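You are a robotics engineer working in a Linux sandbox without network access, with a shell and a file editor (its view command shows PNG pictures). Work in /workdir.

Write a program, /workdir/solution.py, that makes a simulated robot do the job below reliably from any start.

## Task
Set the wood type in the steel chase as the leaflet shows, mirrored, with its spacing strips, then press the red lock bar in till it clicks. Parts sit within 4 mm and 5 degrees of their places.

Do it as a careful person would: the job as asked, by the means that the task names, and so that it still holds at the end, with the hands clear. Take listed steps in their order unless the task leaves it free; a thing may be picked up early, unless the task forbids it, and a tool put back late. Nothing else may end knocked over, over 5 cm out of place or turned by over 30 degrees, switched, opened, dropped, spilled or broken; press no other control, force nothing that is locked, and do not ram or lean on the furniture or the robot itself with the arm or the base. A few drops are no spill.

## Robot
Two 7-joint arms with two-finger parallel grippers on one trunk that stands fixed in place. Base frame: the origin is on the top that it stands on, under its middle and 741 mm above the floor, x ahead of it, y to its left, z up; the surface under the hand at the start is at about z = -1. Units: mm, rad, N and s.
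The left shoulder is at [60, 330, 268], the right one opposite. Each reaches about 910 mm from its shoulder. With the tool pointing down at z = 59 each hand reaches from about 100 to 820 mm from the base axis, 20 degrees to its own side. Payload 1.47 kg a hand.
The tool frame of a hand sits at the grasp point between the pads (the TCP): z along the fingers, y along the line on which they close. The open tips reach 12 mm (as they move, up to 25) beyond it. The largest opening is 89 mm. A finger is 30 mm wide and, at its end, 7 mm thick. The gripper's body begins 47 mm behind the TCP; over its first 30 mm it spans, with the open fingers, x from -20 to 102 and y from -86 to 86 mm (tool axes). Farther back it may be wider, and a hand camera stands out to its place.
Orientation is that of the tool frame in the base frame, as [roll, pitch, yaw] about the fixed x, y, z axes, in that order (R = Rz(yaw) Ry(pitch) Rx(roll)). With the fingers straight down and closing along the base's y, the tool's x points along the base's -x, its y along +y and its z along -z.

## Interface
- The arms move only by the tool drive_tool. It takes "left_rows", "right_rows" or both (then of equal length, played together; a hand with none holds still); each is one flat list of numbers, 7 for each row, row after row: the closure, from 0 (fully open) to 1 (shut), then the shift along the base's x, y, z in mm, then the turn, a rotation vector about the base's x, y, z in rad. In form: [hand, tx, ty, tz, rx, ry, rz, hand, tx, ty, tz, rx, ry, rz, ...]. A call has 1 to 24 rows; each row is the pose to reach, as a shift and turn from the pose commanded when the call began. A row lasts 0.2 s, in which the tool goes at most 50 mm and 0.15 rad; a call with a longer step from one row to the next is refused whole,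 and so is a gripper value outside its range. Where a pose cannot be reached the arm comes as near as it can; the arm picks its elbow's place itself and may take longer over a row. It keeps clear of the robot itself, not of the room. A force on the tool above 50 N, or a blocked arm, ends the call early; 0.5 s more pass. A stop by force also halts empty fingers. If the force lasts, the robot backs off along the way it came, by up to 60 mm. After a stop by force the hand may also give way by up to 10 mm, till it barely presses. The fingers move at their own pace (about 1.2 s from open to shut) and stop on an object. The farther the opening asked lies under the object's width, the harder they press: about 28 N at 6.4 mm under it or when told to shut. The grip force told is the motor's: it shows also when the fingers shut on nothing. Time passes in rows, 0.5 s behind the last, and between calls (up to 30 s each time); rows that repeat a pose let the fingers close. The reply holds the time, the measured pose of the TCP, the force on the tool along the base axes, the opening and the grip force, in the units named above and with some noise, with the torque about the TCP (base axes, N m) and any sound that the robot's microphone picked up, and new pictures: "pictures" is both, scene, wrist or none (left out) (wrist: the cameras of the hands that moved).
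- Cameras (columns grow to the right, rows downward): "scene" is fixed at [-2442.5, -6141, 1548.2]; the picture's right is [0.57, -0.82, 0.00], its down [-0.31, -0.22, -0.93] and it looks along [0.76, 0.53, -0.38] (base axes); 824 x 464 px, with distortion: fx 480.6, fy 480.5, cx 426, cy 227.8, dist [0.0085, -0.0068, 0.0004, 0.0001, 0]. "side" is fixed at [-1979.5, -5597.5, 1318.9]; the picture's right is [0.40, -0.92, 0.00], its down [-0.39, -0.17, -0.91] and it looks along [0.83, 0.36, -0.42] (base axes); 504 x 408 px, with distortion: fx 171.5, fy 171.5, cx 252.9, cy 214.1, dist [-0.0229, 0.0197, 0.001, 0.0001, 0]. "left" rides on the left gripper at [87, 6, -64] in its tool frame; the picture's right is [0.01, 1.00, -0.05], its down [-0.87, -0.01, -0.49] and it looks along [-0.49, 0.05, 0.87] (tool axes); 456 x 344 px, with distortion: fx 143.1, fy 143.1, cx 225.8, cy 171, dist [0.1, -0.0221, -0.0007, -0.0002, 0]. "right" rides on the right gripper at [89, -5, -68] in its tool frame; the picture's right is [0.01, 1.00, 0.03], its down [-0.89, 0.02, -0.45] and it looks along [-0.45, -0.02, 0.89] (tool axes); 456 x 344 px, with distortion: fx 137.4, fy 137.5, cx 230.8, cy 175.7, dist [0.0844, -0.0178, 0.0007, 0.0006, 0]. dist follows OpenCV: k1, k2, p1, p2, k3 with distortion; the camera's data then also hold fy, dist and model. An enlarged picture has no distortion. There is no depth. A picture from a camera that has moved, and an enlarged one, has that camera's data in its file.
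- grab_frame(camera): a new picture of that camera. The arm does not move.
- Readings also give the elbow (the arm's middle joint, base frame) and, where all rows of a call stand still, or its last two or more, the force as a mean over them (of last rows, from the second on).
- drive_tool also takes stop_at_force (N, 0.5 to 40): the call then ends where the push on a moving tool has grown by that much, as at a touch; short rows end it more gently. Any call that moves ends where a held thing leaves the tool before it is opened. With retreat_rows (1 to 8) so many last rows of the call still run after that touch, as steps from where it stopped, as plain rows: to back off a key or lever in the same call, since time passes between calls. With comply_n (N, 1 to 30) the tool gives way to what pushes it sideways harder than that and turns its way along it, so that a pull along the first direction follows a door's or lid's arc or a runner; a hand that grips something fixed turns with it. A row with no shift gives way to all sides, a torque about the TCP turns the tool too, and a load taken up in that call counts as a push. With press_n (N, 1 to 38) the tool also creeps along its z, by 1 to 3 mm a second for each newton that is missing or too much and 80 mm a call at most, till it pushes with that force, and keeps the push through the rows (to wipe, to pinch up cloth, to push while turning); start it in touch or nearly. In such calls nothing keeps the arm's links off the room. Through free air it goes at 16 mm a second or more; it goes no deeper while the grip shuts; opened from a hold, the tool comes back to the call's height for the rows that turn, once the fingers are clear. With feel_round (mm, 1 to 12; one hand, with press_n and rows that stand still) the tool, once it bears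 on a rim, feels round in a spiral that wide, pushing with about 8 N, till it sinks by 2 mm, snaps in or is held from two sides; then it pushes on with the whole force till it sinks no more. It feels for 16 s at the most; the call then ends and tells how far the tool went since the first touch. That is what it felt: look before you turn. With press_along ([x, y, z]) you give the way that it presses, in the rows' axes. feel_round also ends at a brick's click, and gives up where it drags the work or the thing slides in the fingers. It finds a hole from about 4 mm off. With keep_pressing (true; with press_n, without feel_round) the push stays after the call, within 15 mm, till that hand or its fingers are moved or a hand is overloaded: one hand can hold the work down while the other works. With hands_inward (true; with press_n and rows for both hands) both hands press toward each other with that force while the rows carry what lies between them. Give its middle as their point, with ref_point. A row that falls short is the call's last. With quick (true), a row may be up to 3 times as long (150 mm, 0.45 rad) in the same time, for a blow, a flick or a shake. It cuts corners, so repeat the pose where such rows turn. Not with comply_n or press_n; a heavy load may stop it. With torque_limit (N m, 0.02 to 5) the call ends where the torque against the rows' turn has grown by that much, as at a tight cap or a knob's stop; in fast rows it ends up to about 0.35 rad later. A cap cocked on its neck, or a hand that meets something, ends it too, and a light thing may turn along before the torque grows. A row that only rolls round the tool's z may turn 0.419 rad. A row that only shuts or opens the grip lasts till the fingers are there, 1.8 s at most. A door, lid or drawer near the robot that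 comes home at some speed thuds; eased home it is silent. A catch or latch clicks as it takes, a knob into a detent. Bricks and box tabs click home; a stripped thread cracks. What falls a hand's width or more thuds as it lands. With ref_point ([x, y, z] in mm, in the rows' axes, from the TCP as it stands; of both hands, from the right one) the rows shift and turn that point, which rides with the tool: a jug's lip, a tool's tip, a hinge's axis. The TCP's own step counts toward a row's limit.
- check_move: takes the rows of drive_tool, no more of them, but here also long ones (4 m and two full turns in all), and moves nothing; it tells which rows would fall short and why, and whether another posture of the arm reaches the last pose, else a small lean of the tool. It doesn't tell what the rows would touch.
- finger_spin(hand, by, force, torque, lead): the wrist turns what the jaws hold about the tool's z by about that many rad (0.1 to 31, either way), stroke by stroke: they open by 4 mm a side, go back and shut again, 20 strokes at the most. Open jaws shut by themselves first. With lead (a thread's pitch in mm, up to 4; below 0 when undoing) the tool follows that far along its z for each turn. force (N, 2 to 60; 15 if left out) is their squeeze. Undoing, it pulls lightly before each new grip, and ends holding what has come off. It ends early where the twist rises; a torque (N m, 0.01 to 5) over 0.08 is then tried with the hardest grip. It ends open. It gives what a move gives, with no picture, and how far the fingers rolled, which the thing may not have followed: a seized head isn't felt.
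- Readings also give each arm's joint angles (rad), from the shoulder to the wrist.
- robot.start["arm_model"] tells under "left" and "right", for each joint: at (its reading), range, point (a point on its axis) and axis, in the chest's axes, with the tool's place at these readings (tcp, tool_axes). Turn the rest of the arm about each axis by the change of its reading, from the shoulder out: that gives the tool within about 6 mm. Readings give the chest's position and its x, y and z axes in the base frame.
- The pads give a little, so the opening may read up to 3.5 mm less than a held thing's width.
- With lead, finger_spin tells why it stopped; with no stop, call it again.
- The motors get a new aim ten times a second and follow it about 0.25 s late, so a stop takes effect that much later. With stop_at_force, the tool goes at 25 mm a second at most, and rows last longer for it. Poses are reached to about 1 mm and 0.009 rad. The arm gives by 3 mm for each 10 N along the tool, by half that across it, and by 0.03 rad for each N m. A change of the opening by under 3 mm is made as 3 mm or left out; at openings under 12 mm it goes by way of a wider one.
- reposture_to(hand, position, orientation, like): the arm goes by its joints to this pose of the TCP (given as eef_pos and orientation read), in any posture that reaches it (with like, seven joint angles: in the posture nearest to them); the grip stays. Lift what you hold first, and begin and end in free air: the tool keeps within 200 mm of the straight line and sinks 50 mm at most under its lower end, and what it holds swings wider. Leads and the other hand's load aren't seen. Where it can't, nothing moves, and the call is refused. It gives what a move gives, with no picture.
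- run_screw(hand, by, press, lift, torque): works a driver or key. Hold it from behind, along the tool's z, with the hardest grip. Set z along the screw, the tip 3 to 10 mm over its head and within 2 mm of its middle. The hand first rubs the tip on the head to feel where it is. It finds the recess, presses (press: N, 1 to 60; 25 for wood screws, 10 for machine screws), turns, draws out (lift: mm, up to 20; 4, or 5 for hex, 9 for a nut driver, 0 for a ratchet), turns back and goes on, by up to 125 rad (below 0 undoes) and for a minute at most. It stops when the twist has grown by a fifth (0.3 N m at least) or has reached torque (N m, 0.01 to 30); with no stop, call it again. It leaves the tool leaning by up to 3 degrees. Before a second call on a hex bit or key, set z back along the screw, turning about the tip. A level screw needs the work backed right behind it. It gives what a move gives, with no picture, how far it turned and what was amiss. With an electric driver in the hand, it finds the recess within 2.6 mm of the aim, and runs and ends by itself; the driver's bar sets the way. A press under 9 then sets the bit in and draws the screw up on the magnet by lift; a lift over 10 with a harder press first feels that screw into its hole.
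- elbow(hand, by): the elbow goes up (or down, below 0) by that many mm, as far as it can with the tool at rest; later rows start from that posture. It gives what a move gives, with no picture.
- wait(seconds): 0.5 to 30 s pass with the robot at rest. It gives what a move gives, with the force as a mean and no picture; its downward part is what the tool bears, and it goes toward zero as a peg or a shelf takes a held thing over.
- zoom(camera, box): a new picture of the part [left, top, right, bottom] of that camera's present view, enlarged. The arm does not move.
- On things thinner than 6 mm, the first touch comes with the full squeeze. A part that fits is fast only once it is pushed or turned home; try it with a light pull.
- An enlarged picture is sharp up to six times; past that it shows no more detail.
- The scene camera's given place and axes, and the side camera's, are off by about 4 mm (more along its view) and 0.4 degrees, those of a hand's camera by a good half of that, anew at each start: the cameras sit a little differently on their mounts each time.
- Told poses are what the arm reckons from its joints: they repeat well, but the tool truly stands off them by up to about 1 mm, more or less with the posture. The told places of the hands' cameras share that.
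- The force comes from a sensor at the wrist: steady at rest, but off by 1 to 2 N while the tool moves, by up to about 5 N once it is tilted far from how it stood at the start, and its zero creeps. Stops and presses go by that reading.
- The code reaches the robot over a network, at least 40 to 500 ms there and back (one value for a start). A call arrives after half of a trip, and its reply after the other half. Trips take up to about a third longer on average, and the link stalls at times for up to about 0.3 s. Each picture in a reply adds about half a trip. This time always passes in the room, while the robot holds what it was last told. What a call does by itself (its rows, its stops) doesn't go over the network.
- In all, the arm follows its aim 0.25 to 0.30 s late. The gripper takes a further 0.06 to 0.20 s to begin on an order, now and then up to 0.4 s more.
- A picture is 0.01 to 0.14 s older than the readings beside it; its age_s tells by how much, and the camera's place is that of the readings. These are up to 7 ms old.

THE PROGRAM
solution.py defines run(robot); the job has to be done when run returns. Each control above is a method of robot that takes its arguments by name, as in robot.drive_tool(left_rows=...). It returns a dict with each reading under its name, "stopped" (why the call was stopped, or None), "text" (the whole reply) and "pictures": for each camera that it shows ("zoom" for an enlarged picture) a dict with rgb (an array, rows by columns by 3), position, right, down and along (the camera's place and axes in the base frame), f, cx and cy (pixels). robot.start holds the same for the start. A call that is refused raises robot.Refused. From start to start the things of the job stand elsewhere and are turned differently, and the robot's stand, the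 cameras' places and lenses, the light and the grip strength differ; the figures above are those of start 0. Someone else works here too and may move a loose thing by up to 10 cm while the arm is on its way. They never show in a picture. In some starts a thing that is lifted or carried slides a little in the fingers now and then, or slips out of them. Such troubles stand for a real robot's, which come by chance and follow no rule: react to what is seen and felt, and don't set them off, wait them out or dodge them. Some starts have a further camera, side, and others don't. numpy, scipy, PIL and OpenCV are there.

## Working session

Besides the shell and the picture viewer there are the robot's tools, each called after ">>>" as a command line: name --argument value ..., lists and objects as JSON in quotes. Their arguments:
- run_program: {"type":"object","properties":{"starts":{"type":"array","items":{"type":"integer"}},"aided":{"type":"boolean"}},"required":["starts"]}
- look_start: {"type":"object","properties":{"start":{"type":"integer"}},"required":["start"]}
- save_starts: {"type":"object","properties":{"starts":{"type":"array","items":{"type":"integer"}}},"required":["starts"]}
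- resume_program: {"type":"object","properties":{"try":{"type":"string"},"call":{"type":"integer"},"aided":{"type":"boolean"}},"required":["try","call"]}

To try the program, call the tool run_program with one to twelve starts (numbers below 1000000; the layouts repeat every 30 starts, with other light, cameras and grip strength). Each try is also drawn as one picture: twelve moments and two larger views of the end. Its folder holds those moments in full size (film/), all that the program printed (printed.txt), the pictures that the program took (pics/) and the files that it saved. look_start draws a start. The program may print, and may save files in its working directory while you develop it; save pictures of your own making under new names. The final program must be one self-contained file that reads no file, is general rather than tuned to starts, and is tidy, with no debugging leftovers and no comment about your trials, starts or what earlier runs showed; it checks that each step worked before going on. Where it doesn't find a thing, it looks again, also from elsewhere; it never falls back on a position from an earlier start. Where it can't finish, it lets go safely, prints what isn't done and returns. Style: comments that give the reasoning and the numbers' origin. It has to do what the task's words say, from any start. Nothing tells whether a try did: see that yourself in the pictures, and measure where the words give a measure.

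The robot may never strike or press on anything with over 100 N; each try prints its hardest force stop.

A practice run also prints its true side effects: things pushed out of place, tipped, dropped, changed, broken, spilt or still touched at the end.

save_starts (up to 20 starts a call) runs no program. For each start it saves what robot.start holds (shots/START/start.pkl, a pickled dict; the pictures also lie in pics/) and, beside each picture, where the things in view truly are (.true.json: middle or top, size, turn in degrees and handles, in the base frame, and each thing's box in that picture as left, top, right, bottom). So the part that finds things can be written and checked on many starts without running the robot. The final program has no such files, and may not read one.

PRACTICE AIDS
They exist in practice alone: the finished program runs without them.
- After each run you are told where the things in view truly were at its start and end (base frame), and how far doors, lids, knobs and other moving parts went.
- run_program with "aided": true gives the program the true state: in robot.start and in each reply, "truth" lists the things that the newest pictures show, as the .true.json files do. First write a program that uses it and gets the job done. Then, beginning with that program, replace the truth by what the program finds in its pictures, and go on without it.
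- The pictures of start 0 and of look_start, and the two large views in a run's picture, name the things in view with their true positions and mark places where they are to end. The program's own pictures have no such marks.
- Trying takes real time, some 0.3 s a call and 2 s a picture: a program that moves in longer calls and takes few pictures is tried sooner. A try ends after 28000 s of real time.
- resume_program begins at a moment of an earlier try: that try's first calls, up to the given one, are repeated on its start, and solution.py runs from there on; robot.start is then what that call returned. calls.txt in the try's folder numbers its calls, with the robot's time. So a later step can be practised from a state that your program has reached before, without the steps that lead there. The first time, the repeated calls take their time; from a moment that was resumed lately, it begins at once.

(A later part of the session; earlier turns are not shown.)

```bash
cd /workdir; cat src/50_bench.py
```

```text
# --------------------------------------------------------------------------------------
# The bench: what lies where, and ways for the arms between it all
# --------------------------------------------------------------------------------------

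HOVER = 42.0  # a lifted part clears set type (27 high), and falls softly if it slips
TIGHT = 0.2  # the least share of a comfortable distance that still counts as clear
MOST_LEAN = 1.15  # of the tool; farther, and the gripper's body meets the table
# The post between the arms, as the hand cameras show it: foot, neck, plate and pole.
POST = [drum(pose(), 57, 58), drum(pose(), 38, 90), box(pose(), (-85, -26, 85), (70, 26, 108), 15),
        box(pose(), (-90, -22, 100), (22, 22, 800), 20)]


def way_up(tool, height=HOVER):
    """Two poses by which the tool rises: back along its fingers, then straight up."""
    back = tool @ pose(z=-min(height, 25))
    return back, raised(back, tool[2, 3] + height - back[2, 3])


class Bench:
    """The map of the table, and the moves and looks that keep it up to date."""

    def __init__(self, robot):
        self.robot = robot
        self.arms = [Arm(robot, "left"), Arm(robot, "right")]
        self.busy = None  # the arm that is over the table; the other one waits at its side
        self.slots = list(leaflet_steps())
        self.chase = Thing("chase")
        self.parts = [Thing(slot.name) for slot in self.slots]
        self.things = [self.chase, *self.parts, *map(Thing, BYSTANDERS + SPARES)]

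    def lying(self, *but):
        """The things whose place is known and that no hand holds."""
        return [thing for thing in self.things if thing.where is not None and thing not in but
                and all(arm.held is not thing for arm in self.arms)]

    def filled(self):
        return [slot for slot in self.slots if slot.offset is not None]

    def holder(self):
        return next((arm for arm in self.arms if arm.held), None)

    def solids(self, *but):
        return [solid for thing in self.lying(*but) for solid in thing.solids()]

    def feet(self):
        """The robot's own fixed parts: the post, and each arm's flange, column and plug."""
        solids = list(POST)
        for arm in self.arms:
            foot = pose(*arm.shoulder[:2])
            solids += [drum(foot, 63, 14), drum(foot, 58, 220), box(foot, (-105, -30, 0), (0, 30, 55))]
        return solids

    def room(self, arm, joints, in_hand, but=()):
        """For each posture, the least distance to anything as a share of what is comfortable:
        30 mm from what is tall, 15 from the robot, 8 from low things and 5 from the table.
        The fingers may touch the things in but; the camera and the rest of the hand may not."""
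        centres, radii = arm.balls(joints, in_hand)
        other = self.arms[arm is self.arms[0]]
        posture = other.rest_joints if other is self.busy else other.joints  # a busy arm makes way first
        other_centres, other_radii = other.balls(posture[None], hand_balls(other.gap)[:7])

        def between(a, a_radii, b, b_radii):
            return (norm(a[:, :, None] - b[:, None], axis=-1) - a_radii[:, None] - b_radii).min((1, 2))

        def distance(solid, fingers=True):
            some = (np.arange(len(radii)) >= 5) & ((radii > 5) | fingers)
            return (box_distance(centres[:, some], solid) - radii[some]).min(1)

        shares = [between(centres, radii, other_centres, other_radii) / 30,
                  between(centres[:, 10:], radii[10:], centres[:, :5], radii[:5]) / 15,
                  (centres[..., 2] - radii - arm.table).min(1) / 5,
                  distance(drum(pose(*other.shoulder[:2]), 62, 360)) / 85]  # the robot's own guard is wide there
        shares += [distance(solid) / 15 for solid in self.feet()]
        shares += [distance(solid, thing not in but) / (30 if thing.kind.size[2] > 40 else 8)
                   for thing in self.lying() for solid in thing.solids()]
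        return np.min(shares, 0)

    def room_at(self, arm, tools, gap, but=(), hover=HOVER):
        """For each tool pose, the room on the way down to it: -1 if it is out of reach, and
        less for each mishap at a like pose, so that another one is tried."""
        tools = np.array(tools)
        joints, good = arm.solve([(tool, *way_up(tool, hover)) for tool in tools])
        good = good.reshape(-1, 3).all(1) & (tools[:, 2, 2] < -np.cos(MOST_LEAN))
        result = np.full(len(tools), -1.0)
        if good.any():
            joints = joints[good.repeat(3)]
            rooms = np.minimum(self.room(arm, joints, hand_balls(gap), but), arm.ease(joints))
            result[good] = rooms.reshape(-1, 3).min(1).clip(None, 1)
        for mishap in arm.mishaps:
            unlike = norm((tools - mishap)[:, :2, 3], axis=1) / 60 + norm(rotvec(inv(mishap) @ tools), axis=1) / 0.5
            result *= np.where(unlike < 1, 0.6, 1)
        return result

    def room_along(self, arm, joints):
        """The room for an arm and its load every 15 mm on a move through these postures."""
        steps = [np.linspace(a, b, int(norm((b - a) * LEVERS) / 15) + 2) for a, b in zip(joints, joints[1:])]
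        return self.room(arm, np.vstack(steps), arm.hand_and_load())

    def room_toward(self, arm, tool):
        return self.room_along(arm, [arm.joints, *arm.solve(tool)[0]])

    def routes(self, arm, goal):
        """Clear ways to a pose as lists of stations, the best first: straight there, or
        higher, or along another circle round the shoulder, or else winding ones."""
        start, end = arm.polar(arm.aim), arm.polar(goal)
        top = max(start[2], end[2])
        detours = [[np.r_[at[0], radius or at[1], height, at[3:]] for at in (start, end)]
                   for height in np.unique(np.clip([top, top + 50, top + 150, ALOFT], 0, max(top, ALOFT)))
                   for radius in (None, 250, 330, 450)]
        least = min(TIGHT, self.room_toward(arm, arm.aim)[0] - 0.05)
        found = []
        for detour in [[], *detours]:
            tools = arm.stations([start, *detour, end])
            joints, good = arm.solve(tools)
            room = self.room_along(arm, [arm.joints, *joints])
            if good.all() and room.min() >= 1 and not detour:
                yield tools
            elif good.all() and room.min() >= least:
                fall = (max(tool[2, 3] for tool in tools) - top) * bool(arm.held)  # loads are kept low
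                found.append((np.sum(15 + 300 * np.maximum(1 - room, 0)) + 10 * fall, tools))
        yield from (tools for _, tools in sorted(found, key=lambda route: route[0]))
        if good[-1] and room[-1] >= least:
            yield from filter(None, (self.winding_route(arm, start, end, least) for _ in range(4)))

    def winding_route(self, arm, start, end, least):
        """A way through random poses about two polar ones, or None. The shortest chain of them
        is checked, and its links that aren't clear are struck out, till one holds."""
        spread = RANDOM.uniform(0.1, 1, (1500, 1)) * [0.6, 120, 100, 1.5, 0.4, 0.4]
        knots = RANDOM.choice([start, end], 1500) + RANDOM.normal(size=(1500, 6)) * spread
        tools = np.array([arm.from_polar(*knot) for knot in (start, end, *knots)])
        joints, good = arm.solve(tools)
        joints[0] = arm.joints
        rooms = self.room(arm, joints, arm.hand_and_load()).clip(0, 2)
        good &= (rooms > 0.5) & (tools[:, 2, 2] < -np.cos(MOST_LEAN))
        good[:2] = True
        tools, joints, rooms = tools[good][:400], joints[good][:400], rooms[good][:400]
        costs = norm((joints - joints[:, None]) * LEVERS, axis=2) ** 1.5 / (2 + rooms + rooms[:, None]) + 100
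        clear = {}
        for _ in range(150):
            lengths, onward = dijkstra(costs, indices=1, return_predecessors=True)
            chain = [0]
            while onward[chain[-1]] >= 0:
                chain.append(onward[chain[-1]])
            for a, b in zip(chain, chain[1:]):
                if (a, b) not in clear:
                    clear[a, b] = self.room_along(arm, joints[[a, b]]).min() >= least
                if not clear[a, b]:
                    costs[a, b] = costs[b, a] = lengths[0] = np.inf
            if lengths[0] < np.inf or len(chain) == 1:
                return list(tools[chain[1:]]) or None
        return None

    def go(self, arm, goal, retreats=5):
        """Take an arm to a pose, and first up if some trouble has left it low. The robot
        doesn't make a move that it finds too near to itself; then another way is tried."""
        for sideways in (-25 * arm.aim[:2, 2], (0, 0), *ring(4, 12)):
            if apply(arm.aim, (0, 0, tip_reach(arm.gap)))[2] < arm.table + 35:
                with suppress(Blocked):
                    arm.drive(pose(*sideways, HOVER) @ arm.aim, step=8)
        stations_so_far = len(arm.trail)
        for refusals in range(3):
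            tools = next(itertools.islice(self.routes(arm, goal), refusals, None), None)
            if tools is None:
                break
            with suppress(self.robot.Refused):
                for tool in tools:
                    arm.reposture(tool)
                    arm.trail.append(tool)
                return
        cornered = len(arm.trail) == stations_so_far and arm.aim[2, 3] < 150
        if retreats and cornered and self.room_toward(arm, goal)[-1] > TIGHT and self.retreat(arm):
            return self.go(arm, goal, retreats - 1)
        arm.mishaps += [goal] * 2
        raise Blocked(f"the {arm.name} arm has no clear way")

    def retreat(self, arm):
        """Go back by one station of the way that the hand came. False if that isn't clear now."""
        if not arm.trail or self.room_toward(arm, arm.trail[-1]).min() < 0:
            return False
        back = arm.trail.pop()
        with suppress(self.robot.Refused):
            if apart(back, arm.aim) < 60 and angle_between(back, arm.aim) < 0.6:  # it came by rows
                arm.drive(back, step=12)
            else:
                arm.reposture(back)
        return True

    def park(self, arm):
        self.go(arm, arm.rest)

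    def travel(self, arm, goal):
        if self.busy not in (arm, None):
            self.park(self.busy)
        self.busy = arm
        self.go(arm, goal)

    # Looking for things.

    def overview(self, arm):
        """The view between the camera's plumb line and the fingers, in two halves."""
        return Picture([arm.zoom((left, -0.62), (left + 1.1, 0.24)) for left in (-1.05, -0.05)], arm)

    def survey(self, radius=380, spin=np.pi / 2):
        """Look from an arc round each shoulder; that covers all that the arms can reach."""
        pictures = []
        for arm in self.arms:
            for bearing in np.linspace(1.9, -1.1, 7):
                tool = arm.from_polar(arm.side * bearing, radius, ALOFT, arm.side * spin)
                try:
                    self.travel(arm, tool)
                except Blocked:
                    continue
                pictures.append(self.overview(arm))
        self.recognise(pictures)

    def hover_near(self, arm, place, height, spin):
        """Go to the clear pose at this height that is nearest to being above a place."""
        bearing, radius = arm.polar(pose(*place[:2, 3], height) @ DOWN)[:2]
        tools = [arm.from_polar(bearing + turn, np.clip(radius + out, 240, 660), arm.table + height, spin)
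                 for turn in np.linspace(-0.45, 0.45, 7) for out in range(-160, 81, 40)]
        costs = [apart(tool, place) - 300 * room
                 for tool, room in zip(tools, self.room_at(arm, tools, arm.gap, hover=0))]
        self.travel(arm, tools[np.argmin(costs)])

    def viewer(self, place):
        """The arm that is best placed to look at a place; changing arms takes time."""
        return self.holder() or min(self.arms, key=lambda arm: abs(apart(place, pose(*arm.shoulder)) - 430)
                                    + 200 * (arm is not self.busy))

    def look_round(self, place):
        """Views of a place from three sides; from lower down if a held part could fall."""
        arm, pictures = self.viewer(place), []
        for spin in sorted((-2.1, 0, 2.1), reverse=bool(arm.polar(arm.aim)[3] > 0)):
            with suppress(Blocked):
                self.hover_near(arm, place, 110 if arm.held else 170, spin)
                pictures.append(self.overview(arm))
        if not pictures:
            raise Trouble("no hand could get a view")
        return pictures

    def recognise(self, pictures):
        """Find the missing things in pictures, and those that are plainly no longer where
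        they lay. The chase's band and the lock bar pass for a strip as well, and glaring steel
        for the pad, so these two claim their places first; else the best evidence does."""
        for thing in self.lying(self.chase, *(slot.part for slot in self.filled())):
            fits = [Fit([picture], thing.kind.outline, thing.where, (5, 5, 0, 0, 0, 0.1), (5, 3, 1.5),
                        self.blockers(thing)) for picture in pictures]
            if thing.kind.size[2] < 40 and max(f.seen for f in fits) > 0.8 and max(f.score for f in fits) < 0.3:
                thing.where = None
        missing = [thing for thing in self.things if thing.where is None]
        level = np.mean([picture.arm.table for picture in pictures])
        found = [(name != "chase", name != "lock bar", -evidence, name, where)
                 for name in sorted({thing.name for thing in missing})
                 for evidence, where in sightings(pictures, KINDS[name], level) if evidence > 0.5]
        for *_, name, where in sorted(found, key=lambda entry: entry[:3]):
            thing = next((thing for thing in missing if thing.name == name and thing.where is None), None)
            if thing and not any(thing.is_really(other, where) for other in self.lying()):
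                self.put(thing, where)

    def put(self, thing, where):
        """Note a thing's pose; what is set in the chase goes with it."""
        thing.where = where
        if thing is self.chase:
            for slot in self.filled():
                slot.part.where = where @ slot.seat @ slot.offset

    def in_chase(self, thing, where):
        return thing in self.parts and all(np.abs(inv(self.chase.where) @ where)[:2, 3] < (90, 75))

    def settled(self, thing, where, within=4.5):
        """A pose that is nearly flat on the table or on the bed, put exactly there."""
        if thing.name.endswith("strip") and lean_of(where) > 2:  # either face may be up
            where = where @ pose(z=thing.kind.size[2], rx=np.pi)
        level = self.chase.where[2, 3] + BED if self.in_chase(thing, where) else self.busy.table
        stand, size = thing.kind.stand_for(where)
        flat = pose(*apply(where @ stand, UP * size / 2)[:2], level, rz=yaw_of(where @ stand)) @ inv(stand)
        return flat if np.abs(apply(where - flat, thing.corners())[:, 2]).max() < within else where

    def outline_of(self, thing, where):
        """What shows well of a thing. The bed mirrors the sides of type and its neighbours
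        are wood too, so there its face counts alone. What is set helps to place the chase."""
        if thing is self.chase:
            return np.concatenate([thing.kind.outline] + [moved(slot.part.kind.first, slot.seat @ slot.offset)
                                                          for slot in self.filled() if slot.name != "brown strip"])
        flat_type = thing.name in TYPE and lean_of(where) < 0.2
        return thing.kind.first if flat_type and self.in_chase(thing, where) else thing.kind.outline

    def measure(self, pictures, thing, guesses, spread=(5, 5, 0.7, 0.003, 0.003, 0.1), reaches=(5, 3, 1.5, 1)):
        """The best fit of a thing in close pictures; spread is along the table's axes. If type
        has shifted, the chase fits better without it."""
        def fitted(outline, guess):
            middle = pose(*(guess @ thing.kind.middle)[:3, 3])
            return Fit(pictures, outline, guess, spread, reaches, self.blockers(thing), pivot=middle)

        fit = max((fitted(self.outline_of(thing, guess), guess) for guess in guesses), key=lambda fit: fit.evidence)
        if thing is self.chase and self.filled() and fit.score <= 0.7:
            bare = max((fitted(thing.kind.outline, guess) for guess in guesses), key=lambda fit: fit.evidence)
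            return max(fit, bare, key=lambda fit: fit.score)
        return fit

    def inspect(self, thing, place):
        """Look for a thing round a place; a part may lie any way up, and on other things.
        True if it is found in the middle of the views."""
        def fitted(guesses):
            fits = [self.measure(pictures, thing, [at], (5, 5, 5, 0.1, 0.1, 0.1), (4, 2.5, 1.5, 1)) for at in guesses]
            return sorted((fit for fit in fits if thing is self.chase
                           or min(box_distance((fit.where @ kind.middle)[:3, 3], solid) for solid in solids) > 3),
                          key=lambda fit: -fit.evidence)

        pictures = self.look_round(place)
        kind, table, solids = thing.kind, self.busy.table, [solid for solid in self.solids(thing) if solid[1][2] < 40]
        guesses = [pose(*place[:2, 3], table, rz=yaw_of(place)), place]
        for height in (0,) if thing is self.chase else (2, 14, 26):
            guesses += sum(likely_places(pictures, kind, table + height, 4), [])
        if thing is not self.chase:
            guesses = likely_poses(pictures, kind, guesses, guesses[0], solids)
            guesses += [self.settled(thing, guess, 15) for guess in guesses]
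        fits = fitted(guesses)
        # A body fits about as well after half a turn, and may cling to the wrong one of two edges.
        turns = [pose(0, 0, 10.5, *angle * axis) @ pose(z=-10.5) for axis in np.eye(3) for angle in (-0.2, 0.2, np.pi)]
        for _ in range(2 if fits and thing.name in TYPE else 0):
            fits = sorted(fits + fitted(fits[0].where @ turns), key=lambda fit: -fit.evidence)
        thing.where = None
        if fits and fits[0].score > 0.6 and fits[0].evidence > 30:
            self.put(thing, self.settled(thing, fits[0].where))
        central = thing.where is not None and apart(thing.where, place) < 70
        self.recognise(pictures)
        return central

    def search(self, thing, near):
        """Look for a lost thing round a place, in widening rings, and all over the table."""
        def round_about(shifts):
            return [partial(self.inspect, thing, pose(*shift) @ near) for shift in shifts]

        thing.where = None
        for look in (*round_about([(0, 0)]), self.survey, *round_about(ring(5, 90)),
                     partial(self.survey, 300, -np.pi / 2), *round_about(ring(10, 190))):
            with suppress(Trouble):
                if not look() and thing.where is not None:
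                    self.inspect(thing, thing.where)
            if thing.where is not None:
                return
        raise GiveUp(f"the {thing.name} is nowhere to be seen")

    def blockers(self, thing):
        """What may hide a thing's outline: nothing flat, but the chase's walls its own band."""
        solids = self.feet() + self.solids(thing is not self.chase and thing)
        for arm in self.arms:
            if arm.held not in (None, thing):
                arm.held.where = arm.tool @ arm.hold
                solids += arm.held.solids()
        return [solid for solid in solids if solid[1][2] > BED]

    def sight(self, arm, thing):
        """Measure a thing from where the hand is. If it doesn't show there, it is searched
        for, and the step has to begin again."""
        kind, last = thing.kind, self.settled(thing, thing.where)
        self.put(thing, last)
        outline = self.outline_of(thing, last)
        picture = arm.look_at(apply(last, outline["point"] + 14 * outline["faces"][:, 0]))
        fit = self.measure([picture], thing, [last], reaches=(2.5, 1.5, 1))
        if (fit.score < 0.9 or fit.weakest < 0.7) and lean_of(last) < 0.2:
            places = sum(likely_places([picture], kind, last[2, 3], 3), [last, last @ pose(rz=np.pi)])
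            near = (max(15, kind.size[0] / 2), 15)  # a strip that has moved lengthwise still half fits
            wider = self.measure([picture], thing, [at for at in places if all(np.abs(inv(last) @ at)[:2, 3] < near)])
            if wider.evidence > fit.evidence + 8:
                fit = wider
        if fit.score > 0.7 and (fit.seen > 0.5 or outline is not kind.first):  # strokes look alike
            turns = round(yaw_of(inv(fit.where) @ last) / kind.period)
            self.put(thing, fit.where @ pose(rz=turns * kind.period))
        elif not thing.is_trusted():
            self.search_again(thing)

    def search_again(self, thing):
        """Search for a thing that one view didn't show. If it is there after all, that view
        was at fault, and the three that it may take to pick it up are not to hold the work up."""
        last = thing.where
        self.search(thing, last)
        thing.trust = 3 if norm(((thing.where - last) @ thing.kind.middle)[:3, 3]) < 3 else 0
        raise Trouble(f"the {thing.name} had to be looked for")

    def sight_held(self, arm):
        """Measure how a part sits in the fingers; it can slide and swivel between the pads.
        True if it shows there; of a strip, the end has to show as well as the sides."""
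        part, pads = arm.held, arm.tool @ pose(z=tip_reach(arm.gap) - 5)
        guess, outline, fits = arm.tool @ arm.hold, part.kind.outline, []
        picture = arm.look_at(apply(guess, part.corners(10)))
        for swivel in np.array([0, -1, 1, -2, 2]) * 14 / part.kind.size.max():
            fits.append(Fit([picture], outline, pads @ pose(ry=swivel) @ inv(pads) @ guess,
                            (4, 2, 3, 0.01, 0.1, 0.02), (5, 3, 1.5, 1), pivot=pads))
            if fits[-1].score > 0.9:
                break
        fit = max(fits, key=lambda fit: fit.evidence)
        if part.name in TYPE:  # a side alone, or with a glaring face, fits many poses, so a slide has to be plain
            firm = Fit([picture], outline, guess, (1, 1, 1, 0.01, 0.02, 0.01), (2, 1.5, 1), pivot=pads)
            if firm.score > fit.score - 0.1 or firm.evidence > fit.evidence - 25:
                fit = firm
        if fit.score > 0.6:
            arm.hold = inv(arm.tool) @ fit.where
        return fit.score > 0.6 and (fit.weakest > 0.3 or not part.name.endswith("strip"))

    def fit_mount(self, pictures, level, doubt):
        """The pose of the chase, within doubt of a level, and the error of the camera's mount
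        with which all pictures agree about it."""
        guess = pose(*self.chase.where[:2, 3], level, rz=yaw_of(self.chase.where))

        def chase_as_told(x):
            return [picture.camera @ inv(picture.camera @ pose(*x[6:])) @ guess @ pose(*x[:6]) for picture in pictures]

        spread = (5, 5, doubt, 0, 0, 0.05, 2.5, 2.5, 4, 0.004, 0.004, 0.004)
        x, edges = adjust(pictures, self.chase.kind.outline, chase_as_told, spread, (14, 10, 6, 4, 3, 2))
        near = [np.sum(np.abs(e.misses(where)) < 1.2) / max(e.counts.sum(), 1)
                for e, where in zip(edges, chase_as_told(x))]
        if sorted(near)[1] < 0.5:  # one view may be lost to glare
            self.chase.where = None
            raise Trouble("the views of the chase don't agree")
        return guess @ pose(*x[:6]), pose(*x[6:])

    def calibrate(self, arm):
        """A camera sits a few mm off its told place. Find by how much, from views of the
        chase from all round and from the height of its bed, which the fingers feel."""
        def view():
            outline = self.chase.kind.outline
            return arm.look_at(apply(self.chase.where, outline["point"] + 20 * outline["faces"][:, 0]))

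        arm.set_gap(0)
        pictures = []
        for spin, height in ((2.3, 150), (0.8, 70), (-0.8, 150), (-2.3, 70)):
            self.hover_near(arm, self.chase.where @ pose(y=-35), height, arm.side * spin)
            pictures.append(view())
        self.chase.where = self.fit_mount(pictures, arm.table, 5)[0]

        tools = [self.chase.where @ pose(x, y, BED + 10 + tip_reach(0), rz=turn) @ DOWN
                 for x in (0, -55, 55) for y in (0, -40, 40) for turn in np.arange(4) * np.pi / 2]
        tool = tools[np.argmax(self.room_at(arm, tools, 0, [self.chase]))]
        self.travel(arm, raised(tool, HOVER))
        pictures.append(view())
        # A stop can come late in a call's last row, so no call ends near the expected touch.
        touched = any(arm.drive(raised(tool, -depth), step=step, stop_at_force=force)["stopped"] for depth, step, force
                      in ((0, DESCENT, 5), (5, FEELING, 3), (16.5, FEELING, 3), (20, FEELING, 3)))
        arm.read(self.robot.wait(seconds=0.5))
        table = arm.tool[2, 3] - tip_reach(0) - BED
        arm.drive(raised(tool, HOVER))
        if not touched or abs(table - self.chase.where[2, 3]) > 8:
            raise Trouble("the chase's bed was not felt where it was seen")
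        self.chase.where, arm.mount_error = self.fit_mount(pictures, table, 0.01)
        arm.calibrated = True
        for other in self.arms:
            if other is arm or not other.calibrated:
                other.table = table
```

```bash
cd /workdir; sed -n 1,290p src/60_job.py
```

```text
# --------------------------------------------------------------------------------------
# The job
# --------------------------------------------------------------------------------------

RELEASE = 7.0  # how far the fingers open in the chase; more would push on the type


class Grip:
    """A way to take a part: the tool's pose in the part's frame, the width gripped and the
    opening before. tips is the middle between the fingertips, at the height of their
    lowest corner, seen from the stand: the face on which the part is to be laid down."""

    def __init__(self, tips, width, turn, tilt=0.0, slack=13, stand=pose()):
        self.tips, self.width, self.gap, self.stand = tips, width, width + slack, stand
        # Tilted forward, the camera hangs under the hand and has a poor view.
        self.awkwardness = max(-1.2 * tilt, 1.4 * tilt) + norm(tips[:2]) / 70
        self.tool = (stand @ raised(pose(*tips, rz=turn), PAD_HALF * abs(np.sin(tilt)))
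                     @ pose(ry=tilt) @ DOWN @ pose(z=-tip_reach(width - 2)))


def setting_grips(kind):
    """The grips with which a part can go into the chase. Those that lean, or are off the
    middle, are for a chase that stands close to the robot."""
    if kind.name in TYPE:  # above the strips, and not past the side that meets the last letter
        places, y, z, width, slack = [max(0, PAD_HALF + 1.5 - kind.size[0] / 2)], 0, 13.5, 42, 13
    elif kind.name == "lock bar":  # so high on its handle that the fingers' backs clear the type
        places, y, z, width, slack = [0], -4, 15, 12, 8
    else:
        places, y, z, width, slack = [0, -45, 45], 0, 3, 20, 13
    for way, turn in ((1, 0), (-1, np.pi)):
        yield from (Grip((x, y, z), width, turn, 0, slack) for x in places)
        # A leaning pad grips with its lower corner, which is 9 mm off its middle.
        yield from (Grip((-9 * np.sign(tilt) * way, y, min(z, 13.5)), width, turn, tilt, slack)
                    for tilt in (-0.8, -0.5, 0.5, 0.8))


def fetching_grips(kind):
    """Grips to bring a part out from where no setting grip can take it: narrow, high and
    offset ones for a crowd, and leaning ones for the robot's foot. By leaning one way and
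    then the other, the hand also turns fallen type over, a quarter turn at a time."""
    for stand, (length, depth, height) in kind.stands():
        if kind.name in TYPE:
            sides = [((depth, length)[quarter % 2], quarter * np.pi / 2) for quarter in range(4)]
            leaning, upright = [(0, 0, 6)], [(x, 0, z) for x in (0, -8, 8) for z in (6, height - 8.5)]
        else:
            sides, z = [(depth, 0), (depth, np.pi)], 3 if height < depth else height - 7
            leaning, upright = [(x, 0, z) for x in (0, -35, 35)], [(x, 0, z) for x in range(-45, 46, 15)]
        for width, turn in sides:
            yield from (Grip(tips, width, turn, 0.15 * step, 13, stand) for tips in leaning for step in range(-7, 6))
            yield from (Grip(apply(pose(rz=turn), tips), width, turn, 0, 6, stand) for tips in upright)


def ways_to_lay(part):
    """The poses in which a part can be let go over a place, the most upright first. A long
    part on its edge can't be turned flat in the hand, so it is let go leaning as far as the
    fingers allow: well past its balance at atan(12 / 20) = 0.54, so that it can't bounce back."""
    turns = [inv(stand) for stand, _ in part.kind.stands()]
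    if part.name not in TYPE:
        turns += [pose(rx=roll) @ turn for turn in turns[1:] for roll in np.outer((0.95, 0.85, 0.75), (-1, 1)).flat]
    for turn in sorted(turns, key=lean_of):
        corners = apply(turn, part.corners())
        yield pose(*-corners.mean(0)[:2], -corners[:, 2].min()) @ turn


def cheapest(options):
    """The arm and the choice of the best of some options (cost, arm, choice), if there are any."""
    return min(options, key=lambda option: option[0], default=(None,) * 3)[1:]


class Job(Bench):
    """The work on the parts."""

    # Taking and laying down.

    def room_at_slot(self, arm, slot, tool, width):
        """The room for the hand at a slot, with the tool at this pose on the part. The fingers
        are meant to come close to the chase and the parts."""
        way = self.way_in(slot)
        tools = [self.chase.where @ at @ tool for at in (raised(way[0], -26), way[-1])]
        return self.room_at(arm, tools, width + RELEASE, [self.chase, *self.parts]).min()

    def forget_mishaps(self):
        for arm in self.arms:
            arm.mishaps.clear()

    def setters(self, slot):
        """The best arms and grips for putting a part into its slot, each with a cost."""
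        options = [(self.room_at_slot(arm, slot, grip.tool, grip.width), arm, grip)
                   for arm in self.arms for grip in setting_grips(KINDS[slot.name])]
        options = [(grip.awkwardness - room, arm, grip) for room, arm, grip in options if room > TIGHT]
        if not options and any(arm.mishaps for arm in self.arms):  # then all get another chance
            self.forget_mishaps()
            return self.setters(slot)
        least = min((cost for cost, *_ in options), default=0)
        return [option for option in options if option[0] < least + 0.4]

    def room_for_taking(self, slot, arm, grip, lies, places):
        """The room for a grip on a part that lies in this pose on each of the places. On the
        lock bar's handle the fingers just fit beside the set type."""
        but = [slot.part, *(other.part for other in self.filled() if slot.name == "lock bar")]
        return self.room_at(arm, [place @ lies @ grip.tool for place in places], grip.gap, but)

    def choose_grip(self, slot):
        """An arm and a grip that can also set the part, or else ones that can fetch it, if any."""
        part, setters, options = slot.part, self.setters(slot), []
        if not setters:
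            raise GiveUp(f"no hand can reach the place for the {slot.name}")
        for cost, arm, grip in setters:
            room = self.room_for_taking(slot, arm, grip, pose(), [part.where])[0]
            if room > TIGHT:
                cost += apart(part.where, pose(*arm.shoulder)) / 2000 + 0.2 * (arm is not self.busy)
                options.append((cost - room, arm, grip))
        if not options:
            grips = [grip for grip in fetching_grips(part.kind) if lean_of(part.where @ grip.tool @ DOWN) < MOST_LEAN]
            for arm, gap in itertools.product(self.arms, {grip.gap for grip in grips}):
                some = [grip for grip in grips if grip.gap == gap]
                tools = [part.where @ grip.tool for grip in some]
                for grip, tool, room in zip(some, tools, self.room_at(arm, tools, gap)):
                    cost = 2 * lean_of(grip.stand) + max(lean_of(tool @ DOWN), grip.awkwardness) + grip.tips[2] / 40
                    options += [(cost - room, arm, grip)] * bool(room > TIGHT)
        return cheapest(options)

    def ease_out(self, part):
        """Slide a part into the open, with the fingertips on its top; they grip better than
        the table. False if no hand can try that."""
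        stand, size = part.kind.stand_for(part.where)
        top = pose(*apply(part.where @ stand, size * UP), rz=yaw_of(part.where @ stand))
        points, solids = apply(part.where, part.balls()[:, :3]), self.blockers(part)

        def merit(shift):
            """How free the part lies after a shift, less what it would shove on the way."""
            swept = points + np.linspace(0, shift, 9)[:, None]
            spaces = np.min([box_distance(swept, solid) for solid in solids], 0) - 4
            return spaces[-1].clip(None, 20).mean() + 10 * min(spaces.min(), 0) - norm(shift) / 50

        shifts = [top[:3, :2] @ shift for length in (20, 45, 70) for shift in ring(16, length)]
        shift = pose(*max(shifts, key=merit))
        tools = [top @ pose(x * size[0], y, tip_reach(0), rz=quarter * np.pi / 2) @ DOWN
                 for x in (0, -0.25, 0.25) for y in (0, -5, 5) for quarter in range(4)]
        options = []
        for arm in self.arms:
            rooms = np.min([self.room_at(arm, at @ tools, 0, [part]) for at in (pose(), shift)], 0)
            options += [(apart(tool, top) / 100 + apart(top, pose(*arm.shoulder)) / 2000 - min(room, 0.6), arm, tool)
                        for tool, room in zip(tools, rooms) if room > TIGHT]
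        arm, tool = cheapest(options)
        if arm is None:
            return False
        arm.set_gap(0)
        self.travel(arm, raised(tool, HOVER))
        if not arm.drive(raised(tool, 13), step=DESCENT, stop_at_force=6)["stopped"]:  # above the lock bar's handle
            if arm.drive(raised(tool, -3), step=FEELING, stop_at_force=3)["stopped"]:
                arm.drive(shift @ arm.aim, step=4, press_n=8)
                part.where = shift @ part.where
        arm.drive(raised(arm.aim, HOVER), step=12)
        return True

    def pick(self, slot):
        """Take up a slot's part. It is measured from just above, since it may have been moved;
        then the opening and a picture have to show that it is in the fingers."""
        part = slot.part
        arm, grip = self.choose_grip(slot)
        if arm is None:  # the map may be out of date, it may be hemmed in, or all has failed by bad luck
            self.search(part, part.where)
            if self.choose_grip(slot)[0] is None and not self.ease_out(part):
                self.forget_mishaps()
            raise Trouble(f"no hand could get at the {part.name}")
        planned = part.where @ grip.tool
        if grip.gap < arm.gap:
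            arm.set_gap(grip.gap)
        self.travel(arm, way_up(planned)[1])
        arm.set_gap(grip.gap)
        self.sight(arm, part)
        if self.remedy(slot) != self.pick:
            return
        tool = part.where @ grip.tool
        rooms = self.room_at(arm, [tool, planned], grip.gap)
        if angle_between(tool, planned) > 0.5 or rooms[0] < min(TIGHT, rooms[1]) - 0.1:
            raise Trouble(f"the {part.name} lies otherwise than it seemed")
        back, above = way_up(tool)
        if arm.drive(raised(above, -8), back, tool, step=DESCENT, stop_at_force=6)["stopped"]:
            arm.mishaps.append(tool)
            arm.drive(back, above, step=12)
            raise Trouble(f"the fingers met something on the way down to the {part.name}")
        arm.set_gap(grip.width - 8)  # the full squeeze comes at 6.4 mm under the width
        if abs(arm.gap - grip.width + 1) > 3.5:  # the pads give a little
            self.let_go(arm, max(grip.gap, arm.gap + 6))
            raise Trouble(f"the fingers missed the {part.name}")
        arm.held, arm.hold = part, inv(grip.tool)
        if not self.sight_held(arm) and not part.is_trusted():
            arm.held = None
            self.let_go(arm, grip.gap)
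            self.search_again(part)
        part.trust = 0
        if self.in_chase(part, part.where):  # straight up, so as not to drag its neighbours along
            back = raised(tool, 30)
        arm.drive(back, above, step=12)

    def let_go(self, arm, gap):
        if arm.held:
            arm.held.where = arm.tool @ arm.hold
        arm.held = None
        arm.set_gap(gap)
        arm.drive(*way_up(arm.aim), step=12)

    def free_places(self, part):
        """Poses for a part on the bare table, the handiest first. Only what lies between other
        things is sure to be table, and within 230 mm of a column both arms are cramped."""
        known = [thing.where[:2, 3] for thing in self.lying()] + [arm.shoulder[:2] for arm in self.arms]
        hull = cv2.convexHull(np.float32(known))
        places = [pose(x, y, self.busy.table, rz=turn * np.pi / 4)
                  for x in range(100, 600, 25) for y in range(-600, 601, 25) for turn in range(8)
                  if cv2.pointPolygonTest(hull, (x, y), True) > 20]
        points = np.array([apply(place, part.balls()[:, :3]) for place in places])
        free = np.min([box_distance(points, solid).min(1) for solid in self.solids() + self.feet()], 0) - 4
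        costs = [apart(place, self.busy.aim) + apart(place, self.chase.where) / 2 - 8 * min(space, 40)
                 - 8 * min(230, *(apart(place, pose(*arm.shoulder)) for arm in self.arms))
                 for place, space in zip(places, free)]
        return [places[i] for i in np.argsort(costs) if free[i] > 12]

    def best_place(self, arm, places, tool, next_grips):
        """The first of the places where there is ample room for the tool at this pose on it, and
        then for one of the next grips; or else the best one, if any."""
        place, best = None, 0
        for some in (places[i:i + 60] for i in range(0, len(places), 60)):
            here = self.room_at(arm, [raised(at, 2) @ tool for at in some], arm.gap + 12)
            then = np.max([np.full(len(some), 0.01)] + [room_for(some) for room_for in next_grips], 0)
            rooms = np.minimum(here, then).clip(None, 0.55) * (here > TIGHT)
            if rooms.max() > best:
                place, best = some[rooms.argmax()], rooms.max()
            if best > 0.5:
                break
        return place

    def set_aside(self, arm, first_try=True):
        """Lay the held part as upright as the grip allows, and where a hand can take it again:
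        to set it, or else to turn it over further."""
        part = arm.held
        slot = next(slot for slot in self.slots if slot.part is part)
        places, balls = self.free_places(part), hand_balls(arm.gap + 12)
        for way in ways_to_lay(part):
            tool, lies = way @ inv(arm.hold), way if part.name in TYPE else pose()
            if lean_of(tool @ DOWN) > MOST_LEAN or min(apply(tool, balls[:, :3])[:, 2] - balls[:, 3]) < -1:
                continue
            grips = [option[1:] for option in self.setters(slot)]
            if lean_of(lies) > 1:
                grips = [(other, grip) for other in self.arms for grip in fetching_grips(part.kind)
                         if lean_of(grip.stand) < lean_of(lies) - 1 and 0.6 < lean_of(lies @ grip.tool @ DOWN) < 0.9]
            next_grips = [partial(self.room_for_taking, slot, *grip, lies) for grip in grips]
            place = self.best_place(arm, places, tool, next_grips)
            if place is not None:
                break
        else:
            raise GiveUp(f"there is no free place for the {part.name}")
        self.travel(arm, raised(place @ tool, HOVER))
        self.sight_held(arm)
        tool = place @ way @ inv(arm.hold)
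        arm.drive(raised(tool, HOVER - 8), raised(tool, 1), step=DESCENT, stop_at_force=5)
        # An early touch means that something lies there, or else that the part hangs low.
        if first_try and arm.tool[2, 3] > tool[2, 3] + 10:
            arm.mishaps += [tool] * 2
            arm.drive(raised(tool, HOVER), step=12)
            self.recognise(self.look_round(place))
            return self.set_aside(arm, False)
        arm.held, part.where = None, place @ lies
        self.let_go(arm, arm.gap + 12)

    def empty_hands(self):
        if self.holder():
            self.set_aside(self.holder())

    def search(self, thing, near):
        """A search goes high and far, so nothing is taken along."""
        self.empty_hands()
        super().search(thing, near)

    # Setting.

    def way_in(self, slot):
        """The poses, in the chase's frame, through which a part goes in. The play is hardly
        more than the arm's scatter, so a part comes down clear of its neighbours and then
        slides up to them; where it fills a gap, it finds one side first. If it has caught, it
        never got to that side, and it goes farther the next time."""
        def at(x, y, z):
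            farther = slot.catches % 3 * np.array([-1, slot.name == "lock bar"]) * (not slot.free.all())
            return pose(x, y, z) @ slot.seat @ pose(*farther)

        over = RIM - BED + 2
        if slot.name in TYPE and slot.free[0]:
```

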